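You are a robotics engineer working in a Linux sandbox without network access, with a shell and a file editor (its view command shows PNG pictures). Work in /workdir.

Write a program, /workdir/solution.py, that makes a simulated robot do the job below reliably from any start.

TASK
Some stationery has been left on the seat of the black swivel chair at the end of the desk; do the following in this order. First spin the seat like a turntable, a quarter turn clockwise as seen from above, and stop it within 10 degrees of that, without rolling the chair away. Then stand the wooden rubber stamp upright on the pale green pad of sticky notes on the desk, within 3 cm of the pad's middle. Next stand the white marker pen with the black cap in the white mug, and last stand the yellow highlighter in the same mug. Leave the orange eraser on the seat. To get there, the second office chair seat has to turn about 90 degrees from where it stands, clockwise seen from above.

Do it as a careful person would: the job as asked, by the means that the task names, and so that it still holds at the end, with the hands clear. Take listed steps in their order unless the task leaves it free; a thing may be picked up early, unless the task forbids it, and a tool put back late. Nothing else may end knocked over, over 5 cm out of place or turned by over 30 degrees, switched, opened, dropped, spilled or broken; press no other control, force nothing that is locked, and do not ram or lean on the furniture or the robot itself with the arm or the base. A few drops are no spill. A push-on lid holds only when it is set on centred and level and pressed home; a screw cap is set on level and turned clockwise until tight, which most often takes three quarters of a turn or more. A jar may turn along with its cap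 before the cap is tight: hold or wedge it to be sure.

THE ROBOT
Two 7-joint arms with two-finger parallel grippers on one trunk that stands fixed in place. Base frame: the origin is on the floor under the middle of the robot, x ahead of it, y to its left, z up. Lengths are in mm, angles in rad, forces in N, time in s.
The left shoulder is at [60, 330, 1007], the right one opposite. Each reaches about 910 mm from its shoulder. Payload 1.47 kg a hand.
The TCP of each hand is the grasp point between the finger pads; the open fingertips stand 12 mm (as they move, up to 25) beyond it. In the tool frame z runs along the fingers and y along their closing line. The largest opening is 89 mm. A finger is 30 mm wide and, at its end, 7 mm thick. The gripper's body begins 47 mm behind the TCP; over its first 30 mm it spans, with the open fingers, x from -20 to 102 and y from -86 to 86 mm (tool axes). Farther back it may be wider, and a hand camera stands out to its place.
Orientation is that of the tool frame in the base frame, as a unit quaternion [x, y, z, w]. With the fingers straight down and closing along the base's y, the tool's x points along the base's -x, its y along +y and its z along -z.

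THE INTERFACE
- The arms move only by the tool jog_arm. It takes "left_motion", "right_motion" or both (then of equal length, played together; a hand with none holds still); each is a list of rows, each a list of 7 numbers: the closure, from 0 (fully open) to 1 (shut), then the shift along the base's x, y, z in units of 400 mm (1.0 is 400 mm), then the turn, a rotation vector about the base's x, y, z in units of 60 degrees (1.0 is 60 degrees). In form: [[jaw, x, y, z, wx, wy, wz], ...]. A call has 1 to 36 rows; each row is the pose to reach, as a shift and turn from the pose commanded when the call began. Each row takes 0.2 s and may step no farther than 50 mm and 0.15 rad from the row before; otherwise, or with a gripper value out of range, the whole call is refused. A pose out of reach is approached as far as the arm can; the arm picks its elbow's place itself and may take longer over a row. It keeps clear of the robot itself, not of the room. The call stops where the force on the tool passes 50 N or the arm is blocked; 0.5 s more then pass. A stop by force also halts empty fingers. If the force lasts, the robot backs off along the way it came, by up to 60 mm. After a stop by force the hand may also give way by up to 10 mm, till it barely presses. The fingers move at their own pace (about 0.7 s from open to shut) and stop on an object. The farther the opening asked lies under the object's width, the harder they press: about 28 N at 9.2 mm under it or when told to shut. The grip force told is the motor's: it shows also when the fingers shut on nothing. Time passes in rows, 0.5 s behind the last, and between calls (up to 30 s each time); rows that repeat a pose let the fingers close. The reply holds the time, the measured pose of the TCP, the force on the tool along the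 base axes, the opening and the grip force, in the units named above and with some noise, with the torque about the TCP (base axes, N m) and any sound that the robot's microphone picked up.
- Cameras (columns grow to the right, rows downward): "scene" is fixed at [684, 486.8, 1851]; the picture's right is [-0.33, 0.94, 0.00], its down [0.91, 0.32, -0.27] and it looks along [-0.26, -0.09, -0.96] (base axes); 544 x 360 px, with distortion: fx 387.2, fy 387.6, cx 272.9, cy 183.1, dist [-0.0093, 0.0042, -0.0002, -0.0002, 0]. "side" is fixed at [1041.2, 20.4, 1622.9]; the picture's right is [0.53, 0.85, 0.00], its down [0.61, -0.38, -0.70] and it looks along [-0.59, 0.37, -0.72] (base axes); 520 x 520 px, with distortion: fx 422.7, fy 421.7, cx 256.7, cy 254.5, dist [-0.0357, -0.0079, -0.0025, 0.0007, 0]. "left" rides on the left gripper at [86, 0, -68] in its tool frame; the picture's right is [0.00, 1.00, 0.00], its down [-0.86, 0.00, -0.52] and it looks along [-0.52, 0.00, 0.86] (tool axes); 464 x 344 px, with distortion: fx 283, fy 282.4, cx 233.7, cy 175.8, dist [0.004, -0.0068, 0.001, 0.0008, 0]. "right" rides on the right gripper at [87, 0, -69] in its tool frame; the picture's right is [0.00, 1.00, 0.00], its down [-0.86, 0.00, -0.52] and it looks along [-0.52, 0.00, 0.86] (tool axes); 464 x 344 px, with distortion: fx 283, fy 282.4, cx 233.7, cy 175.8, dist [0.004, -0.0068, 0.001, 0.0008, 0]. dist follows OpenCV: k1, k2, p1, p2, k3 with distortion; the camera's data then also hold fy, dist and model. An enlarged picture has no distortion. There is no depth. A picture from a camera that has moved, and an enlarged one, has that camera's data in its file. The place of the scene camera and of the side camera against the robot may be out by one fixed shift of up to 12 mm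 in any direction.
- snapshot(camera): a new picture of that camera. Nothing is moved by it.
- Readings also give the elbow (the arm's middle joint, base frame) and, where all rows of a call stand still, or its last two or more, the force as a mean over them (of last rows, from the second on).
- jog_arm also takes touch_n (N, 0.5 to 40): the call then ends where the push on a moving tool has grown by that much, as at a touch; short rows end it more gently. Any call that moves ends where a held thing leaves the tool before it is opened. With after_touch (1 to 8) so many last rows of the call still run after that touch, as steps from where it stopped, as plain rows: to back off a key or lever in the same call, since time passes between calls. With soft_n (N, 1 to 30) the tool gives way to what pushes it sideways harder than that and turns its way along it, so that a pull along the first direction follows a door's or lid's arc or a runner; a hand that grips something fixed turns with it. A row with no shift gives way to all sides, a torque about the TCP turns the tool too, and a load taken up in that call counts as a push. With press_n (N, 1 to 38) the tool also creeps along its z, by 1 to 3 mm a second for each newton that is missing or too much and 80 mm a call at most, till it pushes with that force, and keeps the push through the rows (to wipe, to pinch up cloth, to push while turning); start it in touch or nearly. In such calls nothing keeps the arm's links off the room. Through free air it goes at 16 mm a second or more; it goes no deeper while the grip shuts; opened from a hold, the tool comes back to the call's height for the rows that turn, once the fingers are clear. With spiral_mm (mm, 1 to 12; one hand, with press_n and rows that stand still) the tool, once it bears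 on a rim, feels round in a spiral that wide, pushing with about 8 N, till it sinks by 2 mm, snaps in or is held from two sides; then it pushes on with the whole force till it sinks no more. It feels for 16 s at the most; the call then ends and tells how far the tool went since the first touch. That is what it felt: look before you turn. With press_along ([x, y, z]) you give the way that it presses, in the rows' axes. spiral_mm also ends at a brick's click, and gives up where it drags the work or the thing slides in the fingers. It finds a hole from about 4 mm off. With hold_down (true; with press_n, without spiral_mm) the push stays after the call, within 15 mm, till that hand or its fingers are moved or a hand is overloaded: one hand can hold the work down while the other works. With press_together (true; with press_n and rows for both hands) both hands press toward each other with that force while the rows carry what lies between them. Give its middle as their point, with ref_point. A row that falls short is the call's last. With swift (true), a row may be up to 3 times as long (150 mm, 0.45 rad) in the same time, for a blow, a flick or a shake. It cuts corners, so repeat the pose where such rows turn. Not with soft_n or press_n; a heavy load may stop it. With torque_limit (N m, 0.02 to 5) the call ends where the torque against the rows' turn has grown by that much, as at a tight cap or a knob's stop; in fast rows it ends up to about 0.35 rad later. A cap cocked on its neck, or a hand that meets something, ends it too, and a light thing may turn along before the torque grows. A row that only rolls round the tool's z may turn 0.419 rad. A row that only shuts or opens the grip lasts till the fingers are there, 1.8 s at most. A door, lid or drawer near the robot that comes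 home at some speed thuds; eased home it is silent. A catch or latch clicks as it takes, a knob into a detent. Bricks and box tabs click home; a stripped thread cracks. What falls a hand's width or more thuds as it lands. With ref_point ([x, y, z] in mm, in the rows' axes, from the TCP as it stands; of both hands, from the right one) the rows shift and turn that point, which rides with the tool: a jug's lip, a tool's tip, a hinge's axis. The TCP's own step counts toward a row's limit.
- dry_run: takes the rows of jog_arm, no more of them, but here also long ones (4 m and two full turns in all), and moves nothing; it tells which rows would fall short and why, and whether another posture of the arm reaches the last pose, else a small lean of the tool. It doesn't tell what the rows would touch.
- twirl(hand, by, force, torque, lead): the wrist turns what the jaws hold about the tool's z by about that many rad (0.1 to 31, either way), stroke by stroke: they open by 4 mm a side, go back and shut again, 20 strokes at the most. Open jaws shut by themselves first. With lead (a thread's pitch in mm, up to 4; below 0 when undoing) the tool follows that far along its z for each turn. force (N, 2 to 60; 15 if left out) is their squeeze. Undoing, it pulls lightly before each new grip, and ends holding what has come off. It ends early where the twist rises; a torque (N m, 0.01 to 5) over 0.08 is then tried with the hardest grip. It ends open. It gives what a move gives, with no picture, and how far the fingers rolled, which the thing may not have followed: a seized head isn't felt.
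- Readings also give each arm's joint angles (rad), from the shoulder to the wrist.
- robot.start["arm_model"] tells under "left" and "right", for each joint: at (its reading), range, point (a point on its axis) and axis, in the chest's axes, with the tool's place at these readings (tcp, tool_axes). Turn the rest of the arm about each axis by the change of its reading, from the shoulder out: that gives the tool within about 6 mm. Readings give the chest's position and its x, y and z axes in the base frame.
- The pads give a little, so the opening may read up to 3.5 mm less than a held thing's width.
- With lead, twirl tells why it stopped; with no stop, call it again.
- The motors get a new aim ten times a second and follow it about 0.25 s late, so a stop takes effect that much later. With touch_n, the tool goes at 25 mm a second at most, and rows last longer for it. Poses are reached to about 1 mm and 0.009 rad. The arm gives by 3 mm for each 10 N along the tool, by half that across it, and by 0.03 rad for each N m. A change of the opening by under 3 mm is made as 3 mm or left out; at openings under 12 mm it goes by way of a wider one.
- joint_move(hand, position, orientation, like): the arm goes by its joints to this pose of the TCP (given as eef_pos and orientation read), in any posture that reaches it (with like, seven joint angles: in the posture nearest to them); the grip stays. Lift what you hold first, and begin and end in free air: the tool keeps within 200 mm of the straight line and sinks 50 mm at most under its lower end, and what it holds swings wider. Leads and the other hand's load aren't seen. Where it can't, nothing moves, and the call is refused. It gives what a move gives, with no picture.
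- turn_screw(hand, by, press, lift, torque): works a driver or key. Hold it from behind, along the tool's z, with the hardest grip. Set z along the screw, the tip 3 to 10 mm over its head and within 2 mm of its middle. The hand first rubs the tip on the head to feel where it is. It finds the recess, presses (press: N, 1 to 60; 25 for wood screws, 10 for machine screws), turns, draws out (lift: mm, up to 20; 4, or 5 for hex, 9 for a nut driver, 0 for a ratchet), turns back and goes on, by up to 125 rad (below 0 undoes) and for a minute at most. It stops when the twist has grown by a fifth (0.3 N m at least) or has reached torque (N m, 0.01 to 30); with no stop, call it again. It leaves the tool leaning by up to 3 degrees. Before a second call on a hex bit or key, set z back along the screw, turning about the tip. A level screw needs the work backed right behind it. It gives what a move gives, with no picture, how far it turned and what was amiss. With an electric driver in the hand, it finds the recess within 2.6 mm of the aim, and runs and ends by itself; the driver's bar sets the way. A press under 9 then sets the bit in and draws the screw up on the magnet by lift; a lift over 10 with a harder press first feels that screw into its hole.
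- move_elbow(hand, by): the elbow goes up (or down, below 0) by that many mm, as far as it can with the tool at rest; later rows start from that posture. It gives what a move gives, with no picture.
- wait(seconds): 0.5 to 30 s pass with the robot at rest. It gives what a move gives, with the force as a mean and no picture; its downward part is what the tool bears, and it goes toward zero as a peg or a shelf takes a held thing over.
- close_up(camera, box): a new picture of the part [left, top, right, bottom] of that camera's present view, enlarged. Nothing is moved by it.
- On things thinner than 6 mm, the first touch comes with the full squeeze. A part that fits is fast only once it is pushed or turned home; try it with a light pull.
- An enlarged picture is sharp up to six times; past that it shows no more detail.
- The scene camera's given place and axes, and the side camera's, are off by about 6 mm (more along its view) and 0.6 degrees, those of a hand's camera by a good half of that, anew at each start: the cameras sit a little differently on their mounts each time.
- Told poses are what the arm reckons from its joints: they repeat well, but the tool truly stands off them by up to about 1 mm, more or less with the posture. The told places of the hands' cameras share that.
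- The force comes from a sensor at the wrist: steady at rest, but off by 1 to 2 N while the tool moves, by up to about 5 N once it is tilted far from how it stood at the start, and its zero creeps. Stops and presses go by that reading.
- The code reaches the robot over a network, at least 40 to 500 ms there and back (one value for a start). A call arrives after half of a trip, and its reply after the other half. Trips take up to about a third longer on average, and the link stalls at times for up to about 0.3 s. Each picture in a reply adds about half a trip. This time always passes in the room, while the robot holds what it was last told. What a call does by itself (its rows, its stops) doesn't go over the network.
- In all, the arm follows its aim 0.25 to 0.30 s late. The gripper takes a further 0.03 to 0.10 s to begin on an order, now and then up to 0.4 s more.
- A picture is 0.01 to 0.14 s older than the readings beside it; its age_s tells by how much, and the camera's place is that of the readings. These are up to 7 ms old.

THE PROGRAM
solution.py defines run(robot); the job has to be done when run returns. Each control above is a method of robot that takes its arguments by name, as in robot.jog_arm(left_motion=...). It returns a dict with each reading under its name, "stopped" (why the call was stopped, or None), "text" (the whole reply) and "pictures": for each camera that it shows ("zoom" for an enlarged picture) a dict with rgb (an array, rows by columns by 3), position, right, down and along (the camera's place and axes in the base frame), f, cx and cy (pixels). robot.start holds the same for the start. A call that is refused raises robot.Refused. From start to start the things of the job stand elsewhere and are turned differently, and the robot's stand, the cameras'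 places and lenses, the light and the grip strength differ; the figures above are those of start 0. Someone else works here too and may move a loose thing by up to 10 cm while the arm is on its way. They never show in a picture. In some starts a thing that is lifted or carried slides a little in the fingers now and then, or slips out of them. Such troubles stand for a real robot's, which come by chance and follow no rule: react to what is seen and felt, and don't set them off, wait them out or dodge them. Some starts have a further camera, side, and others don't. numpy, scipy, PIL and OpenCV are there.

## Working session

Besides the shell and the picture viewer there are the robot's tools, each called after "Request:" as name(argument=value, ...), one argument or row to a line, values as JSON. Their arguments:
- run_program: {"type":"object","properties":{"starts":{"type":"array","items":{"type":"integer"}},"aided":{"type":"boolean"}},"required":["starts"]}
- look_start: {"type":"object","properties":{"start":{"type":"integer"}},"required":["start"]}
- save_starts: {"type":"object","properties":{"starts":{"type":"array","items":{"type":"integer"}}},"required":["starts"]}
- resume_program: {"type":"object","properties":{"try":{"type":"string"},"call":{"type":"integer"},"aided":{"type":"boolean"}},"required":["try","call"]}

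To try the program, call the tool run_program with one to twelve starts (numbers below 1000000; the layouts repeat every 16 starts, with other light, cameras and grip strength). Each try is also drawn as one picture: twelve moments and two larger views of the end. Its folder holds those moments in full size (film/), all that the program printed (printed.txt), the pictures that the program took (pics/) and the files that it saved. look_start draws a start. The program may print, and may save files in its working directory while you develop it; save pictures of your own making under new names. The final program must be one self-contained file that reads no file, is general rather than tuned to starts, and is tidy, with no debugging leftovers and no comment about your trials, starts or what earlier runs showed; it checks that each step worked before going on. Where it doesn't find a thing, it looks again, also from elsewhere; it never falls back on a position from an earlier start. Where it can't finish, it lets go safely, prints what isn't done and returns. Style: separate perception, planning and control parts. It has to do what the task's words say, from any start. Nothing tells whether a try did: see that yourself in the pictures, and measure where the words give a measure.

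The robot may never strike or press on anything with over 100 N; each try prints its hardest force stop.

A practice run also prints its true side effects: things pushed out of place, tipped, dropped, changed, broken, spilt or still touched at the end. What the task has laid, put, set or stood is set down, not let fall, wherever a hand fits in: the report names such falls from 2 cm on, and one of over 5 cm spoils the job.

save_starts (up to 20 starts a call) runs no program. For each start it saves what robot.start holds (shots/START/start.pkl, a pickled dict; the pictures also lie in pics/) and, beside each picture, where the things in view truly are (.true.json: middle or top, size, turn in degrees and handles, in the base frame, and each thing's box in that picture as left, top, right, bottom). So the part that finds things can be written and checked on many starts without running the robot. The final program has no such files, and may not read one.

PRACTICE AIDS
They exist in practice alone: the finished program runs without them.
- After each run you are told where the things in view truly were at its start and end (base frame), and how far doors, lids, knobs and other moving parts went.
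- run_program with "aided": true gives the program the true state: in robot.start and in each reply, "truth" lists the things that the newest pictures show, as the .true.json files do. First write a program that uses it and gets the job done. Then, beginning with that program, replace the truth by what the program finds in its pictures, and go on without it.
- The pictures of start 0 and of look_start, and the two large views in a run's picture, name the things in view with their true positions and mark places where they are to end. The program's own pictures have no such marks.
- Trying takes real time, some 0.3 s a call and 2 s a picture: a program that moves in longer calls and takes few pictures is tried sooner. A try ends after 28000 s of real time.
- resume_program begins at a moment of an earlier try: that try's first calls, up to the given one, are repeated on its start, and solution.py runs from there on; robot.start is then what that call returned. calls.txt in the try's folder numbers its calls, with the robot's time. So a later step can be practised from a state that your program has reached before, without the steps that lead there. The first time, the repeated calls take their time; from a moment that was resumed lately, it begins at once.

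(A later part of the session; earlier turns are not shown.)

```bash
cd /workdir && cat src/c_planning.py
```

```text
# ======================================================================================
# Planning
# ======================================================================================

CAMERA_IN_TOOL = Pose(np.array([86.0, 0.0, -68.0]), turn(NORTH, -31 * DEG))


def fingertip(opening):
    """How far the fingertips stand beyond the TCP; their linkage draws them back as they open."""
    return np.sqrt(55.0 ** 2 - (opening / 2 - 9) ** 2) - 29.8


def finger_balls(opening):
    half, tip = opening / 2, fingertip(opening)
    one = [[x, half + 3.5, tip - z, 4] for x in (-12, -4, 4, 12) for z in (4, 18, 34)]
    one += [[0, half + 8, tip - z, 8] for z in (15, 28, 42)]
    return np.array(one + [[x, -y, z, r] for x, y, z, r in one], float)


def hand_balls(opening):
    half, tip = opening / 2, fingertip(opening)
    side = [[0, half + 17, tip - 55, 14], [0, half + 33, tip - 73, 16], [0, 32, -68, 25],
            [0, 22, -100, 34], [0, 17, -130, 39], [0, 42, -165, 15]]
    middle = [[0, 0, -68, 25], [0, 0, -165, 43], [0, 0, -205, 46], [0, 0, -245, 48], [-42, 0, -92, 20],
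              [-42, 0, -110, 20], [92, 0, -83, 24], [66, 0, -107, 11], [50, 0, -117, 11]]
    return np.array(middle + side + [[x, -y, z, r] for x, y, z, r in side], float)


def tool_balls(opening, load=None):
    return np.concatenate([finger_balls(opening), hand_balls(opening)] + ([load.balls()] if load else []))


class Kinematics:
    """Forward and inverse kinematics of one arm, for many postures at a time."""

    def __init__(self, start, side):
        model = start["arm_model"][side]
        chest = Pose(np.array(start["chest position"], float), np.array(start["chest axes"], float).T)
        self.reference = np.array(model["at"])
        self.limits = np.array(model["range"])
        self.limits[[1, 5], 0] = -0.95, -1.3  # the elbow stays in front, and the hand isn't bent far back
        self.points = chest.apply(model["point"])
        self.axes = unit(np.array(model["axis"]) @ chest.R.T)
        self.tool = chest @ Pose(np.array(model["tcp"]),
                                 Rotation.from_matrix(np.array(model["tool_axes"]).T).as_matrix())
        self.shoulder = self.points[0]
        self.skews = np.array([np.cross(np.eye(3), axis) for axis in self.axes])

    def forward(self, q):
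        """TCP places, tool axes, joint points and joint axes."""
        change = np.atleast_2d(q) - self.reference
        count = len(change)
        R, shift = np.tile(np.eye(3), (count, 1, 1)), np.zeros((count, 3))
        points, axes = np.empty((count, 7, 3)), np.empty((count, 7, 3))
        for j, skew in enumerate(self.skews):
            points[:, j], axes[:, j] = R @ self.points[j] + shift, R @ self.axes[j]
            angle = change[:, j, None, None]
            R = R @ (np.eye(3) + np.sin(angle) * skew + (1 - np.cos(angle)) * (skew @ skew))
            shift = points[:, j] - R @ self.points[j]
        return R @ self.tool.p + shift, R @ self.tool.R, points, axes

    def pose(self, q):
        p, R, _, _ = self.forward(q)
        return Pose(p[0], R[0])

    def solve(self, p, R, q, steps, ease=0):
        """Damped least squares from q; the first `ease` steps also untwist the arm."""
        q = np.array(q, float)
        for step in range(steps + 1):
            p_now, R_now, points, axes = self.forward(q)
            D = R @ R_now.transpose(0, 2, 1)
            sine = np.stack([D[:, 2, 1] - D[:, 1, 2], D[:, 0, 2] - D[:, 2, 0], D[:, 1, 0] - D[:, 0, 1]], 1) / 2
            angle = np.arctan2(np.linalg.norm(sine, axis=1), (np.trace(D, axis1=1, axis2=2) - 1) / 2)
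            error = np.concatenate([(p - p_now) / 300, unit(sine) * angle[:, None]], 1)
            if step == steps:
                return q, np.abs(error).max(1) < 3e-3
            Jt = np.concatenate([np.cross(axes, p_now[:, None] - points) / 300, axes], 2)
            J = Jt.transpose(0, 2, 1)
            drift = -q * [0, 0, 0.06, 0, 0.06, 0, 0.03] * (step < ease)
            rest = error[..., None] - J @ drift[..., None]
            move = drift + (Jt @ np.linalg.solve(J @ Jt + 1e-3 * np.eye(6), rest))[..., 0]
            move *= np.minimum(1, 0.5 / (np.abs(move).max(1, keepdims=True) + 1e-9))
            q = np.clip(q + move, self.limits[:, 0] + 0.12, self.limits[:, 1] - 0.12)

    def postures(self, poses):
        """Several postures for each pose: (index of the pose, joint angles) of those that reach it."""
        p, R = np.array([pose.p for pose in poses]), np.array([pose.R for pose in poses])
        offset = p - 150 * R[:, :, 2] - self.shoulder
        swing = np.arctan2(offset[:, 1], offset[:, 0]) * self.axes[0, 2]
        seeds = []
        for twist, roll in itertools.product((0.0, -0.9, 0.9), (-1.6, 1.6)):
            seed = np.tile([0, 0.4, twist, 1.7, 0, 1.0, roll], (len(poses), 1))
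            seed[:, 0] = swing - 0.6 * twist
            seeds.append(seed)
        index = np.tile(np.arange(len(poses)), len(seeds))
        q, reached = self.solve(p[index], R[index], np.concatenate(seeds), steps=30, ease=8)
        return index[reached], q[reached]

    def strain(self, q):
        """Cost of awkward postures: near a joint's end, at full stretch, twisted, elbow low."""
        q = np.atleast_2d(q)
        points = self.forward(q)[2]
        spare = np.minimum(q - self.limits[:, 0], self.limits[:, 1] - q)
        stretch = np.linalg.norm(points[:, 4] - self.shoulder, axis=1)
        return (6 * (np.maximum(0, 0.5 - spare) ** 2).sum(1) + (np.maximum(0, stretch - 615) / 25) ** 2
                + 0.12 * (q[:, 2] ** 2 + q[:, 4] ** 2) + np.maximum(0, self.shoulder[2] - points[:, 3, 2]) / 80)

    def balls(self, q, tool):
        """Centres (postures, balls, 3) and radii of the given tool balls and then the arm's links."""
        p, R, points, axes = self.forward(q)
        elbow, wrist = points[:, 3], points[:, 4]
        forearm = axes[:, 4] * np.sum((elbow - wrist) * axes[:, 4], 1, keepdims=True)
        links = [(wrist + share * forearm, radius) for share, radius in
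                 ((0, 70), (0.18, 76), (0.38, 70), (0.58, 58), (0.78, 60), (0.97, 66))]
        links += [(elbow, 80), ((self.shoulder + 2 * points[:, 2]) / 3, 76)]
        centres = np.concatenate([tool[:, :3] @ R.transpose(0, 2, 1) + p[:, None],
                                  np.stack([centre for centre, _ in links], 1)], 1)
        return centres, np.concatenate([tool[:, 3], [radius for _, radius in links]])


class Obstacles:
    """Boxes (pose, half sizes), upright tubes (x, y, inner r, outer r, z0, z1) and balls."""

    def __init__(self, boxes=(), tubes=(), balls=()):
        self.boxes, self.tubes, self.balls = list(boxes), list(tubes), list(balls)

    def __add__(self, other):
        return Obstacles(self.boxes + other.boxes, self.tubes + other.tubes, self.balls + other.balls)

    def distance(self, points):
        best = np.full(points.shape[:-1], 1e4)
        for pose, half in self.boxes:
            best = np.minimum(best, self._signed(np.abs((points - pose.p) @ pose.R) - half))
        for x, y, inner, outer, low, high in self.tubes:
            r = np.hypot(points[..., 0] - x, points[..., 1] - y)
            beyond = np.stack([np.maximum(inner - r if inner else -r - outer, r - outer),
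                               np.maximum(low - points[..., 2], points[..., 2] - high)], -1)
            best = np.minimum(best, self._signed(beyond))
        for group in self.balls:
            if len(group):
                gap, nearest = cKDTree(group[:, :3]).query(points)
                best = np.minimum(best, gap - group[nearest, 3])
        return best

    def gap(self, balls):
        return float((self.distance(balls[..., :3]) - balls[..., 3]).min())

    @staticmethod
    def _signed(beyond):
        return np.linalg.norm(np.maximum(beyond, 0), axis=-1) + np.minimum(beyond.max(-1), 0)


def box(low, high, within=None):
    low, high = np.array(low, float), np.array(high, float)
    pose = Pose((low + high) / 2)
    return (within @ pose if within else pose), np.abs(high - low) / 2


def chair_obstacles(chair, sunk=0.0):
    boxes = [box([-SEAT_HALF_WIDTH, SEAT_FRONT, 0], [SEAT_HALF_WIDTH, SEAT_REAR, SEAT_TOP - sunk], chair),
             box([-SPINE_HALF_WIDTH - 7, SPINE_FRONT - 13, 380], [SPINE_HALF_WIDTH + 7, SPINE_REAR + 50, 600], chair),
             box([-BACK_HALF_WIDTH - 12, -BACK_HALF_THICKNESS - BACK_BULGE - 4, -15],
                 [BACK_HALF_WIDTH + 12, BACK_HALF_THICKNESS + 25, BACK_HEIGHT + 15], chair @ backrest_pose())]
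    for side in (-1, 1):
        boxes += [box([side * ARMREST_IN, ARMREST_FRONT, ARMREST_UNDER], [side * ARMREST_OUT, ARMREST_REAR, ARMREST_TOP], chair),
                  box([side * (POST_IN - 5), -POST_HALF_WIDTH - 5, 380], [side * (POST_OUT + 5), POST_HALF_WIDTH + 5, ARMREST_UNDER], chair)]
    return Obstacles(boxes)


def desk_obstacles(desk, sunk=0.0):
    """The desk. Beyond its near end, where the job is done, things of unknown height may stand."""
    return Obstacles([box([0, -2000, -DESK_TOP], [2000, 0, -sunk], desk), box([0, -2000, 0], [2000, -DESK_END - 250, 280], desk),
                      box([DESK_END + 200, -2000, 0], [2000, 0, 280], desk)])


def mug_obstacles(mug):
    return Obstacles(tubes=[(mug[0], mug[1], MUG_BORE, MUG_RADIUS, DESK_TOP, MUG_RIM),
                            (mug[0], mug[1], MUG_RADIUS, MUG_HANDLE_REACH, DESK_TOP, MUG_RIM - 12)])


def room_obstacles(room, without=(), sunk=0.0):
    """All that stands in the room but the named things. The seat and the desk top count as so much lower."""
    if room.chair is None or room.desk is None:
        return Obstacles([box([200, -2000, 0], [2000, 2000, BACK_HEAD[2] + 50])])
    obstacles = chair_obstacles(room.chair, sunk) + desk_obstacles(room.desk, sunk)
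    if room.mug is not None:
        obstacles += mug_obstacles(room.mug)
    if room.bin is not None:
        obstacles += Obstacles(tubes=[(room.bin[0], room.bin[1], 0, BIN_RADIUS + 8, DESK_TOP, BIN_RIM + 15)])
    return obstacles + Obstacles(balls=[thing.balls() for name, thing in room.things.items() if name not in without])


def trunk_obstacles(shoulders):
    """The robot's mounting plate, pedestal and mast, and the posts that the arms stand on."""
    plate = shoulders[0][2] - 267
    return Obstacles([box([-110, -460, plate - 60], [176, 460, plate])],
                     [(0, 0, 0, 110, 0, plate), (-60, 0, 0, 40, plate, 2000)]
                     + [(x, y, 0, 68, plate, z + 60) for x, y, z in shoulders])


@dataclass
class Approach:
    """A straight way in: from the hover pose, where the arm has the posture q, to the goal."""
    goal: Pose
    hover: Pose
    q: np.ndarray
    cost: float
    choice: object = None

    def short_of_goal(self, distance):
        return self.goal.shifted(distance * unit(self.hover.p - self.goal.p))


def tightness(gap):
    return (np.maximum(0, 14 - gap) / 5) ** 2


def shunning(ways, failures):
    """The ways, cheapest first, with those put back that resemble a tool pose which failed."""
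    for way, pose in itertools.product(ways, failures):
        way.cost += 4 * np.exp(-(way.goal.distance_to(pose) / 20) ** 2 - (way.goal.angle_to(pose) / 0.5) ** 2)
    return sorted(ways, key=lambda way: way.cost)


class Planner:
    """Finds clear postures and paths for one arm among given obstacles."""
    OWN_LINKS = 3  # the balls nearest the shoulder, which may lie beside the arm's own post

    def __init__(self, kinematics, trunk):
        self.kin, self.trunk = kinematics, trunk

    def clearance(self, q, tool, obstacles):
        centres, radii = self.kin.balls(q, tool)
        own = (self.trunk.distance(centres) - radii)[:, :-self.OWN_LINKS]
        return np.minimum((obstacles.distance(centres) - radii).min(1), own.min(1))

    def follow(self, q, lines, tool, obstacles_at):
        """Track lines of poses (one per posture) as jog_arm would.

        Gives, per posture and step: joint angles, clearance (negative where out of reach) and strain.
        """
        track, gaps, strains = [], [], []
        for step in range(len(lines[0])):
            p, R = np.array([line[step].p for line in lines]), np.array([line[step].R for line in lines])
            q, reached = self.kin.solve(p, R, q, steps=5)
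            track.append(q)
            gaps.append(np.where(reached, self.clearance(q, tool, obstacles_at(step)), -1e3))
            strains.append(self.kin.strain(q))
        return np.stack(track, 1), np.stack(gaps, 1), np.stack(strains, 1)

    def approaches(self, candidates, tool, obstacles):
        """Of the candidates (goal, shift to its hover pose, cost, choice), the clear ones, cheapest first."""
        if not candidates:
            return []
        goals, backs, costs, choices = zip(*candidates)
        index, q = self.kin.postures(goals)
        clear = self.clearance(q, tool, obstacles) > 2 if len(q) else []
        index, q = index[clear], q[clear]
        if not len(q):
            return []
        lines = [[goals[i].shifted(share * backs[i]) for share in (0, 0.15, 0.4, 0.7, 1)] for i in index]
        track, gaps, strains = self.follow(q, lines, tool, lambda step: obstacles)
        cost = strains.max(1) + tightness(gaps.min(1)) + np.array(costs)[index]
        return [Approach(lines[k][0], lines[k][-1], track[k, -1], cost[k], choices[index[k]])
                for k in np.argsort(cost) if gaps[k].min() > 2]

    def path(self, start, goal, tool, obstacles, margin=30.0):
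        """Joint-space waypoints from start to goal, or None. Two random trees grow till they meet."""
        ends = np.array([start, goal])
        end_gaps, end_places = self.clearance(ends, tool, obstacles), self.kin.forward(ends)[0]

        def advance(a, b):
            """The share of each line from a to b that keeps the margin, which narrows toward tight ends."""
            shares = np.linspace(0, 1, int(joint_distance(a, b).max() / 30) + 2)
            done = np.zeros(len(a))
            going = np.arange(len(a))
            for first in range(1, len(shares), 8):
                part = shares[first:first + 8]
                q = (a[going, None] + part[:, None] * (b - a)[going, None]).reshape(-1, 7)
                away = np.linalg.norm(self.kin.forward(q)[0][:, None] - end_places, axis=2)
                needed = np.minimum(margin, (end_gaps - 3 + 0.1 * away).min(1))
                count = np.cumprod((self.clearance(q, tool, obstacles) >= needed).reshape(len(going), -1), 1).sum(1)
                done[going] = shares[first - 1 + count]
                going = going[count == len(part)]
                if not len(going):
                    break
            return done

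        if advance(ends[:1], ends[1:])[0] == 1:
            return [goal]
        rng, trees = np.random.default_rng(0), [Tree(start), Tree(goal)]
        for attempt in range(24):
            growing, other = trees[attempt % 2], trees[1 - attempt % 2]
            aims = growing.nodes[rng.integers(len(growing.nodes), size=40)]
            aims = aims + rng.uniform(0, 0.5, (40, 1)) * (other.nodes[0] - aims) + rng.normal(size=(40, 7)) * rng.uniform(0.1, 0.5, (40, 1))
            aims = np.clip(aims, self.kin.limits[:, 0] + 0.15, self.kin.limits[:, 1] - 0.15)
            fresh, _ = growing.extend(aims, advance)
            if len(fresh):
                met, source = other.extend(growing.nodes[fresh], advance, whole=True)
                if len(met):
                    chains = [(growing.chain(fresh[k]) + other.chain(m)[::-1])[::1 - 2 * (attempt % 2)] for m, k in zip(met, source)]
                    return straightened(np.array(min(chains, key=lambda c: joint_distance(np.array(c[1:]), np.array(c[:-1])).sum())), advance)
        return None


def joint_distance(a, b):
    """About how far the arm's parts move between two postures."""
    return np.linalg.norm((a - b) * [750, 750, 550, 500, 300, 300, 150], axis=-1)


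class Tree:
    """Postures, each joined to its parent by a clear line."""

    def __init__(self, root):
        self.nodes, self.parents = root[None], [None]

    def extend(self, aims, advance, whole=False):
        """Grow toward the aims. Gives the new nodes (with whole, those that arrived) and their aims' numbers."""
        parents = joint_distance(aims[:, None], self.nodes).argmin(1)
        origins = self.nodes[parents]
        shares = advance(origins, aims)
        grown = np.flatnonzero(shares > 0.15)
        numbers = len(self.nodes) + np.arange(len(grown))
        self.nodes = np.concatenate([self.nodes, (origins + shares[:, None] * (aims - origins))[grown]])
        self.parents += list(parents[grown])
        wanted = shares[grown] >= whole
        return numbers[wanted], grown[wanted]

    def chain(self, number):
        """The postures from the root to a node."""
        return [] if number is None else self.chain(self.parents[number]) + [self.nodes[number]]


def straightened(chain, advance):
    """The waypoints after the first, without those that a clear line can skip."""
    waypoints = []
    while len(chain) > 1:
        clear = advance(np.repeat(chain[:1], len(chain) - 1, 0), chain[1:]) == 1
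        chain = chain[1 + np.flatnonzero(clear).max(initial=0):]
        waypoints.append(chain[0])
    return waypoints


def plan_turns(planner, chair, angle, surroundings):
    """Grips on an armrest to swivel the seat, best first. Each one's choice is how much of the angle it makes."""
    tilts = [(along, 0) for along in (-35, -25, -12, 0, 12, 25, 35)] + [(0, -15), (0, 15)]
    candidates = []
    for side, y, (along, across), facing in itertools.product((-1, 1), (-100, -50, 0, 55, 80), tilts, (-1, 1)):
        place = np.array([side * (ARMREST_IN + ARMREST_OUT) / 2, y, ARMREST_TOP - 11])
        grip = chair @ Pose(place, turn(NORTH, across * DEG) @ turn(EAST, along * DEG) @ frame(-UP, facing * NORTH))
        candidates.append((grip, -110 * grip.R[:, 2], abs(along) / 40 + abs(across) / 6 + 0.5 * (y > 70), None))
    tool = tool_balls(FULL_OPENING)
    ways = planner.approaches(candidates, tool, chair_obstacles(chair) + surroundings)
    if not ways:
        return []
    angles = np.linspace(0, angle, int(abs(angle) / (9 * DEG)) + 2)

    def sweep(poses):
        lines = [[pose.turned(UP, a, chair.p) for a in angles] for pose in poses]
        return planner.follow(np.array([way.q for way in ways]), lines, tool,
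                              lambda k: chair_obstacles(chair.turned(UP, angles[k], chair.p)) + surroundings)

    _, hover_gaps, _ = sweep([way.hover for way in ways])
    _, gaps, strains = sweep([way.goal for way in ways])
    can_leave = np.cumprod((gaps > 7) & (strains < 3), axis=1) * (hover_gaps > 9)
    for way, steps, strain in zip(ways, can_leave, strains):
        last = np.flatnonzero(steps).max(initial=0)
        way.choice = angles[last]
        way.cost += strain[:last + 1].max() + (last < len(angles) - 1) * (8 - 4 * angles[last] / angle)
    return sorted((way for way in ways if way.choice), key=lambda way: way.cost)


# A grasp's slant is the angle between the fingers and the thing's way down once it stands:
# 0 is from straight above, 90 from the side with the camera on top, -90 with the camera below.
SLANTS_STANDING = (0, 20, 35, 50, -20, -35, -50)
SLANTS_LYING = (80, 90, 70, 60, 100, -70, -55, -45)
GRIP_FROM_TOP = {STAMP: RADIUS[STAMP], MARKER: 18.0, HIGHLIGHTER: 12.0}
GRASP_OPENING = {STAMP: 60.0, MARKER: 42.0, HIGHLIGHTER: 42.0}
RELEASE_OPENING = {STAMP: 50.0, MARKER: 32.0, HIGHLIGHTER: 30.0}
TIP_GAP = 1.5
RELAY_COST = 10.0  # of laying a thing on the desk and taking it anew
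SUNK = 12.0  # the planner's allowance for fingers and loads that come down to a support on purpose


def lowest_finger(R, opening):
    """Height of the fingers' lowest point over the TCP."""
    balls = finger_balls(opening)
    return float((balls[:, :3] @ R[2] - balls[:, 3]).min())


@dataclass
class Grasp:
    """How to take a thing: by which end, at what slant, and how the fingers' closing line lies."""
    by_foot: bool
    slant: float
    closing: float
    roll: float
    opening: float

    def pose(self, thing):
        up = -thing.axis if self.by_foot else thing.axis
        point = thing.middle + up * (LENGTH[thing.name] / 2 - GRIP_FROM_TOP[thing.name])
        if thing.upright:
            up, y = UP, heading(self.closing)
        else:
            # Fingers that are slanted or askew meet the thing with one corner, so they grip farther in.
            point = point - up * (max(0, 75 - abs(self.slant)) / 3 + 15 * (abs(self.closing) > 30 * DEG))
            y = turn(up, self.roll) @ unit(np.cross(up, UP)) * np.sign(self.slant)
            up, y = turn(UP, self.closing) @ up, turn(UP, self.closing) @ y
        across, slant = np.cross(up, y), self.slant * DEG
        R = np.column_stack([np.sin(slant) * up + np.cos(slant) * across, y, np.sin(slant) * across - np.cos(slant) * up])
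        if thing.upright:
            return Pose(point - 5 * R[:, 2], R)
        lowest = min(lowest_finger(R, 2 * RADIUS[thing.name]), lowest_finger(R, self.opening))
        depth = (thing.support + TIP_GAP - lowest - point[2]) / -R[2, 2]
        return Pose(point - depth * R[:, 2], R)

    def settled(self, thing):
        """The thing once the fingers have shut: they swing a pen into line, but not the stamp's round knob."""
        return thing if thing.name == STAMP else replace(thing, pose=thing.pose.turned(UP, self.closing, self.pose(thing).p))

    def load(self, thing):
        return Thing(thing.name, self.pose(thing).inverse() @ self.settled(thing).pose)

    def cost(self, thing):
        if thing.upright:
            return abs(self.slant - 20) / 50
        return (abs(abs(self.slant) - (60 if thing.name == STAMP else 85)) / 15 + 2 * (self.slant < 0)
                + 0.2 * self.by_foot + 12 * abs(self.roll) + 8 * abs(self.closing))


def grasp_families(thing):
    """Lists of grasps with one opening each. The later list is for pens in tight corners."""
    opening = GRASP_OPENING[thing.name]
    if thing.upright:
        return [[Grasp(False, slant, closing * DEG, 0, opening) for slant in SLANTS_STANDING for closing in range(0, 360, 20)]]
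    ends, families = ([False], [((0, 18, -18), opening)]) if thing.name == STAMP else (
        [False, True], [((0, 18, -18), opening), ((40, -40), 70.0)])
    return [[Grasp(by_foot, slant, yaw * DEG, roll * DEG, wide)
             for by_foot, slant, yaw, roll in itertools.product(ends, SLANTS_LYING, yaws, (0, 12, -12))]
            for yaws, wide in families]


def plan_grasps(planner, room, name):
    """Ways to take the thing; their choices are Grasps."""
    thing, ways = room.things[name], []
    for grasps in grasp_families(thing):
        if not ways or ways[0].cost > RELAY_COST:
            neighbours = room_obstacles(room, {name}, 2 * SUNK)
            grasps = [each for each in grasps if name == STAMP or not each.closing or neighbours.gap(each.settled(thing).balls()) > 10]
            goals = [each.pose(thing) for each in grasps]
            candidates = [(goal, 120 * unit(UP - goal.R[:, 2]), each.cost(thing), each) for each, goal in zip(grasps, goals)]
            if candidates:
                ways += planner.approaches(candidates, tool_balls(grasps[0].opening), room_obstacles(room, {name}, SUNK))
    return sorted(ways, key=lambda way: way.cost)


def standing_frame(load):
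    """In the tool frame: origin at the end that goes down, z up along the thing, x away from the hand."""
    up, foot = load.axis, load.pose.p
    if load.name != STAMP and np.linalg.norm(foot) < np.linalg.norm(foot + up * LENGTH[load.name]):
        up, foot = -up, foot + up * LENGTH[load.name]
    return Pose(foot, frame(up, np.cross(up, NORTH) * (1 if up[0] >= -0.05 else -1)))


def plan_standing(planner, room, load):
    """Ways to stand the stamp on the pad, or a pen in the mug, leaning away from the hand and past the other pen."""
    in_mug = {name: thing.balls() for name, thing in room.things.items() if thing.support == MUG_FLOOR}
    if load.name == STAMP:
        middle, lean, rise, offsets, in_mug = room.pad, 0.0, 120.0, [np.zeros(3)], {}
    else:
        middle, lean, rise, offsets = room.mug, 10 * DEG, 150.0, [2 * EAST]
        offsets += [18 * heading(angle * DEG) for angle in (100, 140, 180, 220, 260) if in_mug]
    tool, from_foot = tool_balls(RELEASE_OPENING[load.name], load), standing_frame(load).inverse()
    other_pen, candidates = Obstacles(balls=in_mug.values()), []
    for swing, offset in itertools.product((0, -15, 15, -30, 30, -50, 50, -75, 75), offsets):
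        facing = turn(UP, azimuth(middle - planner.kin.shoulder) + swing * DEG)
        goal = Pose(middle + facing @ offset, facing @ turn(NORTH, lean)) @ from_foot
        back = rise * UP - 0.6 * facing @ offset
        swept = goal.apply(tool[:, :3]) + np.linspace(0, 1, 5)[:, None, None] * back
        crowding = tightness((other_pen.distance(swept) - tool[:, 3]).min())
        candidates.append((goal, back, (swing / 45) ** 2 + crowding, len(candidates)))
    least = min(cost for _, _, cost, _ in candidates)
    candidates = [(goal, back, cost - least, number) for goal, back, cost, number in candidates]
    return planner.approaches(candidates, tool, room_obstacles(room, in_mug, SUNK))


def plan_laying(planner, room, load, patches, shoulders):
    """Ways to leave the load on one of the desk's bare patches, best where both arms reach it."""
    def cost(patch):
        reach = max(np.linalg.norm((patch.p - shoulder)[:2]) for shoulder in shoulders)
        crowding = sum(max(0, 170 - np.linalg.norm((patch.p - place)[:2])) for place in (room.pad, room.mug))
        return max(0, reach - 560) / 25 + crowding / 40

    candidates = [(patch.turned(UP, about, patch.p) @ rest @ load.pose.inverse(), 120 * UP, cost(patch) + 4 * rank, None)
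                  for patch in sorted(patches, key=cost)[:60] for about in (0, np.pi)
                  for rank, rest in enumerate(rests(load.name))]
    return planner.approaches(candidates, tool_balls(GRASP_OPENING[load.name], load), room_obstacles(room, (), SUNK))


def plan_taking(planners, room, name, failures):
    """For each arm, its better ways to take the thing. They also cost what follows: standing it, or a relay."""
    thing, best, plans = room.things[name], np.inf, {}
    relay_cost = RELAY_COST * (1 if thing.support == SEAT_TOP else 3)
    for arm, planner in planners.items():
        onward, ways = {}, []
        for way in shunning(plan_grasps(planner, room, name), failures):
            if way.cost < best + 3:
                kind = way.choice.slant, way.choice.opening
                if kind not in onward:
                    standing = plan_standing(planner, room, way.choice.load(thing))
                    onward[kind] = standing[0].cost if standing else relay_cost
                ways.append(replace(way, cost=way.cost + onward[kind]))
                best = min(best, ways[-1].cost)
        if ways:
            plans[arm] = sorted(ways, key=lambda way: way.cost)
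    return plans


def plan_views(planner, target, bearing, slope, distance, tool, obstacles):
    """Postures whose hand camera looks at the target along about that bearing and downward slope."""
    poses, costs = [], []
    for swing, tip, scale, roll in itertools.product((0, -25, 25, -55, 55), (0, -16, 16), (1, 1.3, 0.82), (0, 180)):
        level = heading(bearing + swing * DEG)
        along, sideways = np.cos(slope + tip * DEG) * level - np.sin(slope + tip * DEG) * UP, np.cross(level, UP)
        R = turn(along, roll * DEG) @ np.column_stack([np.cross(sideways, along), sideways, along])
        poses.append(Pose(target - scale * distance * along, R @ turn(NORTH, -2 * DEG)) @ CAMERA_IN_TOOL.inverse())
        sight = obstacles.distance(target - np.linspace(100, scale * distance, 12)[:, None] * along).min()
        costs.append((swing / 30) ** 2 + (tip / 16) ** 2 + 15 * (scale - 1) ** 2 + 5 * ramp(sight, 40, 0))
    index, q = planner.kin.postures(poses)
    if not len(q):
        return []
    gap = planner.clearance(q, tool, obstacles)
    cost = np.array(costs)[index] + planner.kin.strain(q) + np.maximum(0, 70 - gap) / 20
    return [Approach(poses[index[k]], poses[index[k]], q[k], cost[k]) for k in np.argsort(cost) if gap[k] > 35]


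def plan_parking(planner, tool, obstacles):
    """High up on the arm's own side."""
    shoulder = planner.kin.shoulder
    candidates = [(Pose(shoulder + [x, np.sign(shoulder[1]) * y, 240], frame(-UP, heading(angle * DEG))), np.zeros(3), cost, None)
                  for x, y, cost in ((270, 230, 0), (340, 80, 2)) for angle in range(0, 360, 60)]
    return planner.approaches(candidates, tool, obstacles)
```

```bash
cd /workdir && cat src/d_control.py src/e_job.py
```

```text
# ======================================================================================
# Control
# ======================================================================================

class Arm:
    """One arm: its latest readings and its ways of moving. A move that goes wrong raises Trouble."""
    ROW_TIME = 0.2
    JOINT_STEP = (0.6, 0.6, 0.7, 0.8, 1.0, 1.0, 1.6)

    def __init__(self, rig, side):
        self.rig, self.side = rig, side
        self.kin = Kinematics(rig.robot.start, side)
        self.closure = 0.0
        self.load = None  # the Thing in the fingers, with its pose in the tool frame
        self.parked = False
        self.read(rig.robot.start)

    def read(self, reply):
        def value(name):
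            return reply[f"{self.side}_{name}"]

        self.pose = Pose(np.array(value("eef_pos"), float), Rotation.from_quat(value("orientation")).as_matrix())
        self.q = np.array(value("joint angles"), float)
        self.force = np.array(value("force"), float)
        self.opening = float(value("opening"))

    def tool(self):
        return tool_balls(self.opening, self.load)

    def as_obstacle(self, shift=np.zeros(3)):
        centres, radii = self.kin.balls(self.q, self.tool())
        balls = np.column_stack([centres[0] + shift, radii + 20])
        return Obstacles(balls=[balls[radii > least] for least in (0, 30, 55)])

    def is_near(self, way):
        return (self.pose.distance_to(way.hover) < 45 and self.pose.angle_to(way.hover) < 22 * DEG
                and joint_distance(self.q, way.q) < 600)

    def _move(self, name, **arguments):
        """One call. True if it ended at a touch that was asked for."""
        stopped = self.rig.call(name, **arguments)["stopped"]
        if self.load and self.opening < 6:
            lost, self.load, self.rig.last_seen_at = self.load, None, self.pose.p
            raise Trouble(f"the {lost.name} slipped out of the fingers")
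        if stopped and "touch_n" not in arguments:
            raise Trouble(f"the {self.side} arm was stopped: {stopped}")
        return bool(stopped)

    def play(self, poses, **options):
        """Run through the poses, one a row."""
        for first in range(0, len(poses), 36):
            rows = [[self.closure, *((pose.p - self.pose.p) / 400).tolist(),
                     *(Rotation.from_matrix(pose.R @ self.pose.R.T).as_rotvec() / (60 * DEG)).tolist()]
                    for pose in poses[first:first + 36]]
            if self._move("jog_arm", **{f"{self.side}_motion": rows}, **options):
                return True
        if self.pose.distance_to(poses[-1]) > 10:
            raise Trouble(f"the {self.side} arm fell short")
        return False

    def glide(self, goal, speed=90.0, **options):
        """Straight to the goal."""
        rows = int(np.ceil(max(self.pose.distance_to(goal) / (speed * self.ROW_TIME), self.pose.angle_to(goal) / 0.08, 1)))
        return self.play([self.pose.toward(goal, k / rows) for k in range(1, rows + 1)], **options)

    def feel(self, goal, force):
        """Slowly toward the goal. True if something was touched on the way."""
        return self.glide(goal, speed=15.0, touch_n=force)

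    def set_jaws(self, opening):
        closure = 1 - opening / FULL_OPENING
        if closure != self.closure:
            self.closure = closure
            self.play([self.pose])

    def clamp(self, width):
        """Shut the fingers slowly on something fixed, while the hand gives way till it is centred on it."""
        self.closure = 1.0
        openings = [*np.arange(self.opening - 3, width - 8, -3).tolist(), 0, 0]
        self._move("jog_arm", soft_n=3, **{f"{self.side}_motion": [[1 - each / FULL_OPENING] + 6 * [0] for each in openings]})

    def let_go(self, opening):
        self.load, self.rig.last_seen_at = None, self.pose.p
        self.set_jaws(opening)

    def travel(self, waypoints):
        """Along a joint-space path, in steps short enough to keep to it. False if the robot won't follow it."""
        self.parked = False
        for waypoint in waypoints:
            steps = int(np.ceil(np.max(np.abs(waypoint - self.q) / self.JOINT_STEP) * (2 if self.load else 1)))
            if not all(self._step(q) for q in np.linspace(self.q, waypoint, steps + 1)[1:]):
                return False
        return True

    def _step(self, q, halvings=3):
        pose = self.kin.pose(q)
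        try:
            self._move("joint_move", hand=self.side, position=pose.p.tolist(), like=q.tolist(),
                       orientation=Rotation.from_matrix(pose.R).as_quat().tolist())
        except self.rig.robot.Refused:
            return halvings > 0 and self._step((self.q + q) / 2, halvings - 1) and self._step(q, halvings - 1)
        planned, actual = self.kin.forward([q, self.q])[2]
        return np.abs(planned - actual).max() < 50


class Rig:
    """The robot: both arms and the cameras."""

    def __init__(self, robot):
        self.robot = robot
        self.arms = [Arm(self, "left"), Arm(self, "right")]
        self.first_views = {arm: View(robot.start["pictures"][arm.side]) for arm in self.arms}
        self.first_poses = {arm: arm.pose for arm in self.arms}
        self.last_seen_at = None  # where the thing that is being moved last lay or left the fingers

    def call(self, name, **arguments):
        reply = getattr(self.robot, name)(**arguments)
        for arm in self.arms:
            arm.read(reply)
        return reply

    def other(self, arm):
        return self.arms[1 - self.arms.index(arm)]

    def nearest(self, place):
        return min(self.arms, key=lambda arm: np.linalg.norm(place - arm.kin.shoulder))

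    def snapshot(self, arm):
        return View(self.robot.snapshot(camera=arm.side)["pictures"][arm.side])

    def close_up(self, arm, centre, reach):
        """An enlarged picture of what lies within reach of the centre, or the whole one if that is out of view."""
        first = self.first_views[arm]
        centre = (self.first_poses[arm] @ arm.pose.inverse()).apply(centre)
        if not first.shows(centre):
            return self.snapshot(arm)
        half = np.clip(reach / first.pixel_size(centre), first.size / 12, first.size / 2)
        middle = np.clip(first.project(centre), half, first.size - half)
        corners = np.concatenate([np.ceil(middle - half), np.floor(middle + half)]).astype(int)
        return View(self.robot.close_up(camera=arm.side, box=corners.tolist())["pictures"]["zoom"])


class Pilot:
    """Takes the arms through the room on clear paths. An idle arm is parked before the other one travels."""

    def __init__(self, rig, room):
        self.rig, self.room = rig, room
        trunk = trunk_obstacles([arm.kin.shoulder for arm in rig.arms])
        self.planners = {arm: Planner(arm.kin, trunk) for arm in rig.arms}

    def obstacles(self, arm):
        return room_obstacles(self.room) + self.rig.other(arm).as_obstacle()

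    def _reach(self, arm, ways):
        planner, obstacles = self.planners[arm], self.obstacles(arm)
        ways = [way for way in ways[:60] if planner.clearance(way.q, arm.tool(), obstacles)[0] > 0]
        for way in sorted(ways, key=lambda way: way.cost + joint_distance(arm.q, way.q) / 3000)[:6]:
            path = planner.path(arm.q, way.q, arm.tool(), obstacles)
            if path and arm.travel(path):
                return way
        raise Trouble(f"the {arm.side} arm found no clear way")

    def park(self, arm):
        if not arm.parked and not arm.load:
            self._reach(arm, plan_parking(self.planners[arm], arm.tool(), self.obstacles(arm)))
            arm.parked = True

    def go(self, arm, ways):
        """To the hover pose of the cheapest way that can be reached; gives that way."""
        if not ways:
            raise Trouble(f"the {arm.side} arm has no room for it")
        self.park(self.rig.other(arm))
        return self._reach(arm, ways)

    def outlooks(self, arm, target, distance, sides, bearing=None):
        """Take the hand's camera to one side of the target after another, and yield at each.

        The sides are (swing from the bearing, downward slope) in degrees.
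        """
        other = self.rig.other(arm)
        bearing = azimuth(target - arm.kin.shoulder) if bearing is None else bearing
        for swing, slope in sides:
            obstacles = room_obstacles(self.room)
            if other.load:
                obstacles += other.as_obstacle() + other.as_obstacle(-120 * UP)
            try:
                arm.set_jaws(FULL_OPENING)
                self.go(arm, plan_views(self.planners[arm], target, bearing + swing * DEG, slope * DEG, distance,
                                        arm.tool(), obstacles))
            except Trouble:
                continue
            yield


# ======================================================================================
# The job
# ======================================================================================

FROM_ALL_ROUND = ((0, 72), (70, 58), (-70, 58), (0, 45), (150, 70), (-150, 70))
FROM_THE_SIDE = ((0, 35), (40, 48), (-40, 48), (0, 62))


def merged(known, seen):
    """Two sightings of a place: their mean, unless it has been moved."""
    return (known + seen) / 2 if np.linalg.norm(seen - known) < 18 else seen


class Scout:
    """Looks about with the hands' cameras and keeps the room's record."""

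    def __init__(self, pilot):
        self.pilot, self.rig, self.room = pilot, pilot.rig, pilot.room

    def views(self, arm, target, distance, sides=FROM_ALL_ROUND):
        for _ in self.pilot.outlooks(arm, target, distance, sides):
            yield self.rig.snapshot(arm)

    def survey_desk(self, arm):
        """Find the desk, the pad and the mug, and the bin, which is in the way."""
        room, desk = self.room, find_desk(self.rig.first_views[arm])
        for side in FROM_ALL_ROUND:
            missing = room.pad is None or room.mug is None
            if missing or room.bin is None:
                ahead = DESK_END / 2 if missing else DESK_END
                target = desk.apply([ahead, -DESK_END / 2, 0]) if desk else DESK_RANGE.pose.apply([120, -160, 0])
                for view in self.views(arm, target, 600, [side]):
                    desk = missing and find_desk(view) or desk
                    if desk:
                        room.bin = find_bin([view], desk) if room.bin is None else room.bin
                        room.pad = find_place([view], STAMP, desk_area(desk)) if room.pad is None else room.pad
                        room.mug = find_place([view], MARKER, desk_area(desk)) if room.mug is None else room.mug
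        if room.pad is None or room.mug is None:
            raise Trouble("the desk with the pad and the mug was not found")
        room.desk = desk

    def survey_chair(self, arm):
        views = list(self.rig.first_views.values())
        for view in self.views(arm, at_height((find_chair(views) or CHAIR_RANGE.pose).p, SEAT_TOP + 80), 780):
            views.append(view)
            chair = find_chair(views)
            if chair and find_chair([view], chair):
                self.room.chair = chair
                return
        raise Trouble("the chair was not found")

    def seat_views(self):
        """Views of the seat, each of which has shown where the chair stands."""
        middle = seat_area(self.room.chair).pose.p
        for view in self.views(self.rig.nearest(middle), middle, 590):
            known = self.room.chair
            seen = find_chair([view], known) or find_chair([view])
            if seen:
                same = known.distance_to(seen) < 20 and known.angle_to(seen) < 3 * DEG
                self.room.chair = known.toward(seen, 0.25) if same else seen
                yield view

    def seat_yaw(self):
        for _ in self.seat_views():
            return yaw_of(self.room.chair)
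        raise Trouble("the chair was lost from sight")

    def take_stock(self, view, area, name):
        """Record the thing, and those on the seat beside it, as seen on the area. True if it was seen."""
        things, support = self.room.things, area.pose.p[2]
        things.pop(name, None)
        for each in LENGTH:
            if each == name or support == SEAT_TOP and (each not in things or things[each].support == SEAT_TOP):
                seen = find_resting([view], each, area)
                if seen:
                    things[each] = seen
        return name in things

    def locate(self, name, last_place):
        """Find a loose thing, beginning where it last was."""
        def on_seat():
            return any(self.take_stock(view, seat_area(self.room.chair), name) for view in self.seat_views())

        def on_desk(area, distance):
            views = self.views(self.rig.nearest(area.pose.p), area.pose.p, distance)
            return any(self.take_stock(view, area, name) for view in views)

        desk = desk_area(self.room.desk)
        if desk.holds(last_place, slack=40) and on_desk(around(at_height(last_place, DESK_TOP), 130), 420):
            return
        if not on_seat() and not on_desk(desk, 560):
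            raise Trouble(f"the {name} was not found")

    def look_closer(self, arm, name):
        """From where the hand hovers, see the thing anew."""
        thing = self.room.things[name]
        if not self.take_stock(self.rig.snapshot(arm), around(at_height(thing.middle, thing.support), 110), name):
            raise Trouble(f"the {name} is no longer where it was")

    def still_there(self, arm, name):
        thing = self.room.things[name]
        seen = find_resting([self.rig.snapshot(arm)], name, around(at_height(thing.middle, thing.support), 50), 0.2)
        if seen is None:
            return False
        plain_to_see = (np.mean(MARKER_BODY) if name == MARKER else LENGTH[name] / 2) * UP
        off = (seen.pose.apply(plain_to_see) - thing.pose.apply(plain_to_see)) @ arm.pose.R
        return abs(off[1]) < 8 and np.linalg.norm(off) < 30 and abs(seen.axis @ thing.axis) > np.cos(10 * DEG)

    def watch(self, carrier, known):
        """From the side, measure the load in the fingers and the place where it is to go, known so far as given."""
        watcher, name = self.rig.other(carrier), carrier.load.name
        target = known + (50 if name == STAMP else 130) * UP
        across = carrier.pose.R[:, 1] * np.sign(carrier.pose.R[:, 1] @ (target - watcher.kin.shoulder))
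        posts = self.pilot.outlooks(watcher, target, 420, FROM_THE_SIDE, azimuth(across))
        for _ in itertools.chain([] if watcher.parked else [None], posts):
            expected = self.room.place_of(name)
            place = find_place([self.rig.close_up(watcher, expected + 30 * UP, 190)], name, around(expected, 130), expected)
            views = [self.rig.close_up(watcher, carrier.pose.apply(carrier.load.middle), 110)]
            if name == STAMP:
                views.append(self.rig.snapshot(carrier))
            load = find_held(views, carrier.load, carrier.pose)
            if load and place is not None:
                carrier.load = load
                return self.room.shift_place(name, merged(known, place))
        raise Trouble(f"the {name} or its place could not be seen")

    def in_place(self, arm, name):
        """Whether the stamp is seen standing on the pad's middle, or the pen in the mug."""
        room = self.room
        room.things.pop(name, None)
        for _ in self.pilot.outlooks(arm, room.place_of(name) + 50 * UP, 380, FROM_ALL_ROUND[:4]):
            known = room.place_of(name)
            view = self.rig.close_up(arm, known + 40 * UP, 170)
            place = find_place([view], name, around(known, 130), known)
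            if place is None:
                continue
            room.shift_place(name, merged(known, place))
            seen = find_resting([view], name, around(place, 45)) if name == STAMP else find_in_mug([view], name, place)
            if seen:
                room.things[name] = replace(seen, pose=seen.pose.shifted(room.place_of(name) - place))
                return name != STAMP or seen.upright and np.linalg.norm(seen.pose.p - place) < 22
        return False

    def bare_patches(self, arm):
        area = desk_area(self.room.desk)
        for view in self.views(arm, area.pose.p, 560):
            patches = find_bare_patches(view, area)
            if patches:
                return patches
        raise Trouble("no bare patch was seen on the desk")


class Job:
    """The steps of the task, each tried until it is seen to be done."""
    ORDER = (STAMP, MARKER, HIGHLIGHTER)
    ATTEMPTS = 8

    def __init__(self, robot):
        self.room, self.rig = Room(), Rig(robot)
        self.pilot = Pilot(self.rig, self.room)
        self.scout = Scout(self.pilot)
        self.undone = ["seat", *self.ORDER]
        self.failures = []  # tool poses at which a grasp or a setting down went wrong

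    def carry_out(self):
        left, right = self.rig.arms
        self.scout.survey_desk(right)
        self.scout.survey_chair(left)
        wanted_yaw = yaw_of(self.room.chair) - np.pi / 2
        self.spin_seat(wanted_yaw, 4 * DEG)
        for name in self.ORDER:
            self.deliver(name, self.room.chair.p)
        for name in self.ORDER[:-1]:
            if not self.scout.in_place(self.rig.nearest(self.room.place_of(name)), name):
                self.undone.append(name)
                self.deliver(name, self.room.place_of(name))
        if abs(wrap(wanted_yaw - self.scout.seat_yaw())) > 8 * DEG:
            self.undone.append("seat")
            self.spin_seat(wanted_yaw, 4 * DEG)

    def attempts(self, what):
        yield from range(self.ATTEMPTS)
        raise Trouble(f"{what} failed {self.ATTEMPTS} times")

    def spin_seat(self, wanted_yaw, tolerance):
        for _ in self.attempts("turning the seat"):
            with tolerating_trouble():
                self.swivel(wrap(wanted_yaw - yaw_of(self.room.chair)))
            if abs(wrap(wanted_yaw - self.scout.seat_yaw())) <= tolerance:
                return self.undone.remove("seat")

    def swivel(self, angle):
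        """Lead the seat round by an armrest, by as much of the angle as one grip allows."""
        room, arm = self.room, self.rig.nearest(self.room.chair.p)
        arm.set_jaws(FULL_OPENING)
        ways = plan_turns(self.pilot.planners[arm], room.chair, angle, desk_obstacles(room.desk) + mug_obstacles(room.mug))
        way = self.pilot.go(arm, shunning(ways, self.failures))
        hover, at_rest = room.chair.inverse() @ way.hover, arm.force
        try:
            arm.glide(way.short_of_goal(50))
            if arm.feel(way.goal, 6):
                self.failures.append(way.goal)
                raise Trouble("a finger came down on the armrest")
            arm.clamp(ARMREST_OUT - ARMREST_IN)
            if abs(arm.opening - (ARMREST_OUT - ARMREST_IN)) > 12:
                raise Trouble("the fingers missed the armrest")
            sideways = room.chair.R[:, 0]
            room.chair = room.chair.shifted((arm.pose.p - way.goal.p) @ sideways * sideways)
            stretches = int(abs(way.choice) / (12 * DEG)) + 1
            for step in [0.0] + [way.choice / stretches] * stretches:
                outward = unit(at_height(arm.pose.p - room.chair.p, 0))
                relief = np.clip(0.12 * (arm.force - at_rest) @ outward, -3, 3) * outward  # so the chair isn't dragged
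                arm.play([arm.pose.turned(UP, share * step, room.chair.p).shifted(share * relief)
                          for share in np.linspace(0, 1, 8 if step else 2)[1:]])
                room.chair = room.chair.turned(UP, step, room.chair.p).shifted(relief)
        finally:
            arm.set_jaws(FULL_OPENING)
            arm.glide(room.chair @ hover)

    def deliver(self, name, last_place):
        """Fetch the thing and stand it in its place, by way of the desk if the first grasp doesn't allow that."""
        for _ in self.attempts(f"moving the {name}"):
            self.scout.locate(name, last_place)
            self.rig.last_seen_at = self.room.things[name].middle
            with tolerating_trouble():
                arm, way = self.line_up(name)
                self.take(arm, way, name)
                ways = plan_standing(self.pilot.planners[arm], self.room, arm.load)
                if ways:
                    self.stand(arm, ways)
                    if self.scout.in_place(arm, name):
                        return self.undone.remove(name)
            self.empty_hands()
            last_place = self.rig.last_seen_at

    def line_up(self, name):
        """Hover over the thing until a look at it calls for only a small correction. Gives the arm and its way in."""
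        arm = None
        for looks in self.attempts(f"lining up over the {name}"):
            plans = plan_taking(self.pilot.planners, self.room, name, self.failures)
            if not plans:
                raise Trouble(f"no hand can get at the {name}")
            best = min(plans, key=lambda each: plans[each][0].cost)
            for way in plans.get(arm, []):
                if arm.is_near(way) and way.cost < plans[best][0].cost + 1.5 * looks:
                    return arm, way
            arm = best
            opening = plans[arm][0].choice.opening
            arm.set_jaws(opening)
            self.pilot.go(arm, [way for way in plans[arm] if way.choice.opening == opening])
            self.scout.look_closer(arm, name)

    def take(self, arm, way, name):
        try:
            arm.set_jaws(way.choice.opening)
            arm.glide(way.hover)
            arm.glide(way.short_of_goal(45 if name == STAMP else 32))
            if not self.scout.still_there(arm, name):
                raise Trouble(f"the {name} has been moved")
            if arm.feel(way.goal, 4) and arm.pose.distance_to(way.goal) > 5:
                raise Trouble(f"a finger touched something beside the {name}")
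            arm.set_jaws(0)
            if abs(arm.opening - 2 * RADIUS[name]) > 6:
                arm.set_jaws(way.choice.opening)
                raise Trouble(f"the fingers missed the {name}")
            arm.load = way.choice.load(self.room.things.pop(name))
        except Trouble:
            self.failures.append(way.goal)
            raise
        finally:
            arm.glide(way.hover)

    def stand(self, arm, ways):
        """Bring the load over its place, correct the aim by eye, and set it down by touch."""
        name, planner = arm.load.name, self.pilot.planners[arm]
        known, gate_height = self.room.place_of(name), 25 if name == STAMP else MUG_RIM - MUG_FLOOR + 20
        way = self.pilot.go(arm, shunning(ways, self.failures))
        for attempt in self.attempts(f"setting the {name} down"):
            self.scout.watch(arm, known)
            ways, last = shunning(plan_standing(planner, self.room, arm.load), self.failures), way
            kept = [way for way in ways if way.choice == last.choice and way.cost < ways[0].cost + 1.5]
            way = min(kept, key=lambda way: joint_distance(way.q, last.q)) if kept else None
            if not way or way.goal.distance_to(last.goal) > 20 or way.goal.angle_to(last.goal) > 12 * DEG:
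                arm.glide(last.hover)
                near = [each for each in kept + ways if arm.is_near(each) and each.cost < ways[0].cost + 1.5]
                way = near[0] if near else self.pilot.go(arm, ways)
                arm.glide(way.hover)
                continue
            gate = way.short_of_goal(gate_height)
            settled = arm.pose.distance_to(gate) < 4 + 2 * attempt and arm.pose.angle_to(gate) < (4 + attempt) * DEG
            arm.glide(gate, 60)
            if settled:
                if arm.feel(way.short_of_goal(-28), 3) and arm.pose.p[2] < way.goal.p[2] + 19:
                    return self.release(arm)
                self.failures.append(way.goal)
                arm.glide(way.hover, 60)

    def release(self, arm):
        arm.let_go(RELEASE_OPENING[arm.load.name])
        arm.glide(arm.pose.shifted(50 * unit(UP - arm.pose.R[:, 2])), 50)
        arm.glide(arm.pose.shifted(70 * UP))

    def lay_down(self, arm):
        """Leave the load on a bare patch of the desk, for either hand to take it anew."""
        patches = self.scout.bare_patches(self.rig.other(arm))
        shoulders = [each.kin.shoulder for each in self.rig.arms]
        way = self.pilot.go(arm, plan_laying(self.pilot.planners[arm], self.room, arm.load, patches, shoulders))
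        arm.glide(way.short_of_goal(35))
        arm.feel(way.short_of_goal(-15), 3)
        self.release(arm)

    def lower(self, arm):
        """Set the load down on whatever lies under it."""
        if arm.feel(Pose(at_height(arm.pose.p, SEAT_TOP), arm.pose.R), 3):
            self.release(arm)

    def empty_hands(self):
        for arm in self.rig.arms:
            for put_down in (self.lay_down, self.lay_down, self.lower):
                if arm.load:
                    with tolerating_trouble():
                        put_down(arm)
            if arm.load:
                raise Trouble(f"the {arm.load.name} could not be put down")

    def clear_hands(self):
        with tolerating_trouble():
            self.empty_hands()
        for arm in self.rig.arms:
            with tolerating_trouble():
                self.pilot.park(arm)


def run(robot):
    job = Job(robot)
    try:
        job.carry_out()
    except (Trouble, robot.Refused) as trouble:
        print(f"Stopped, as {trouble}. Not done: {', '.join(job.undone) or 'the last check'}.")
    else:
        print("Done: the seat is turned, the stamp stands on the pad and both pens stand in the mug.")
    job.clear_hands()
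```

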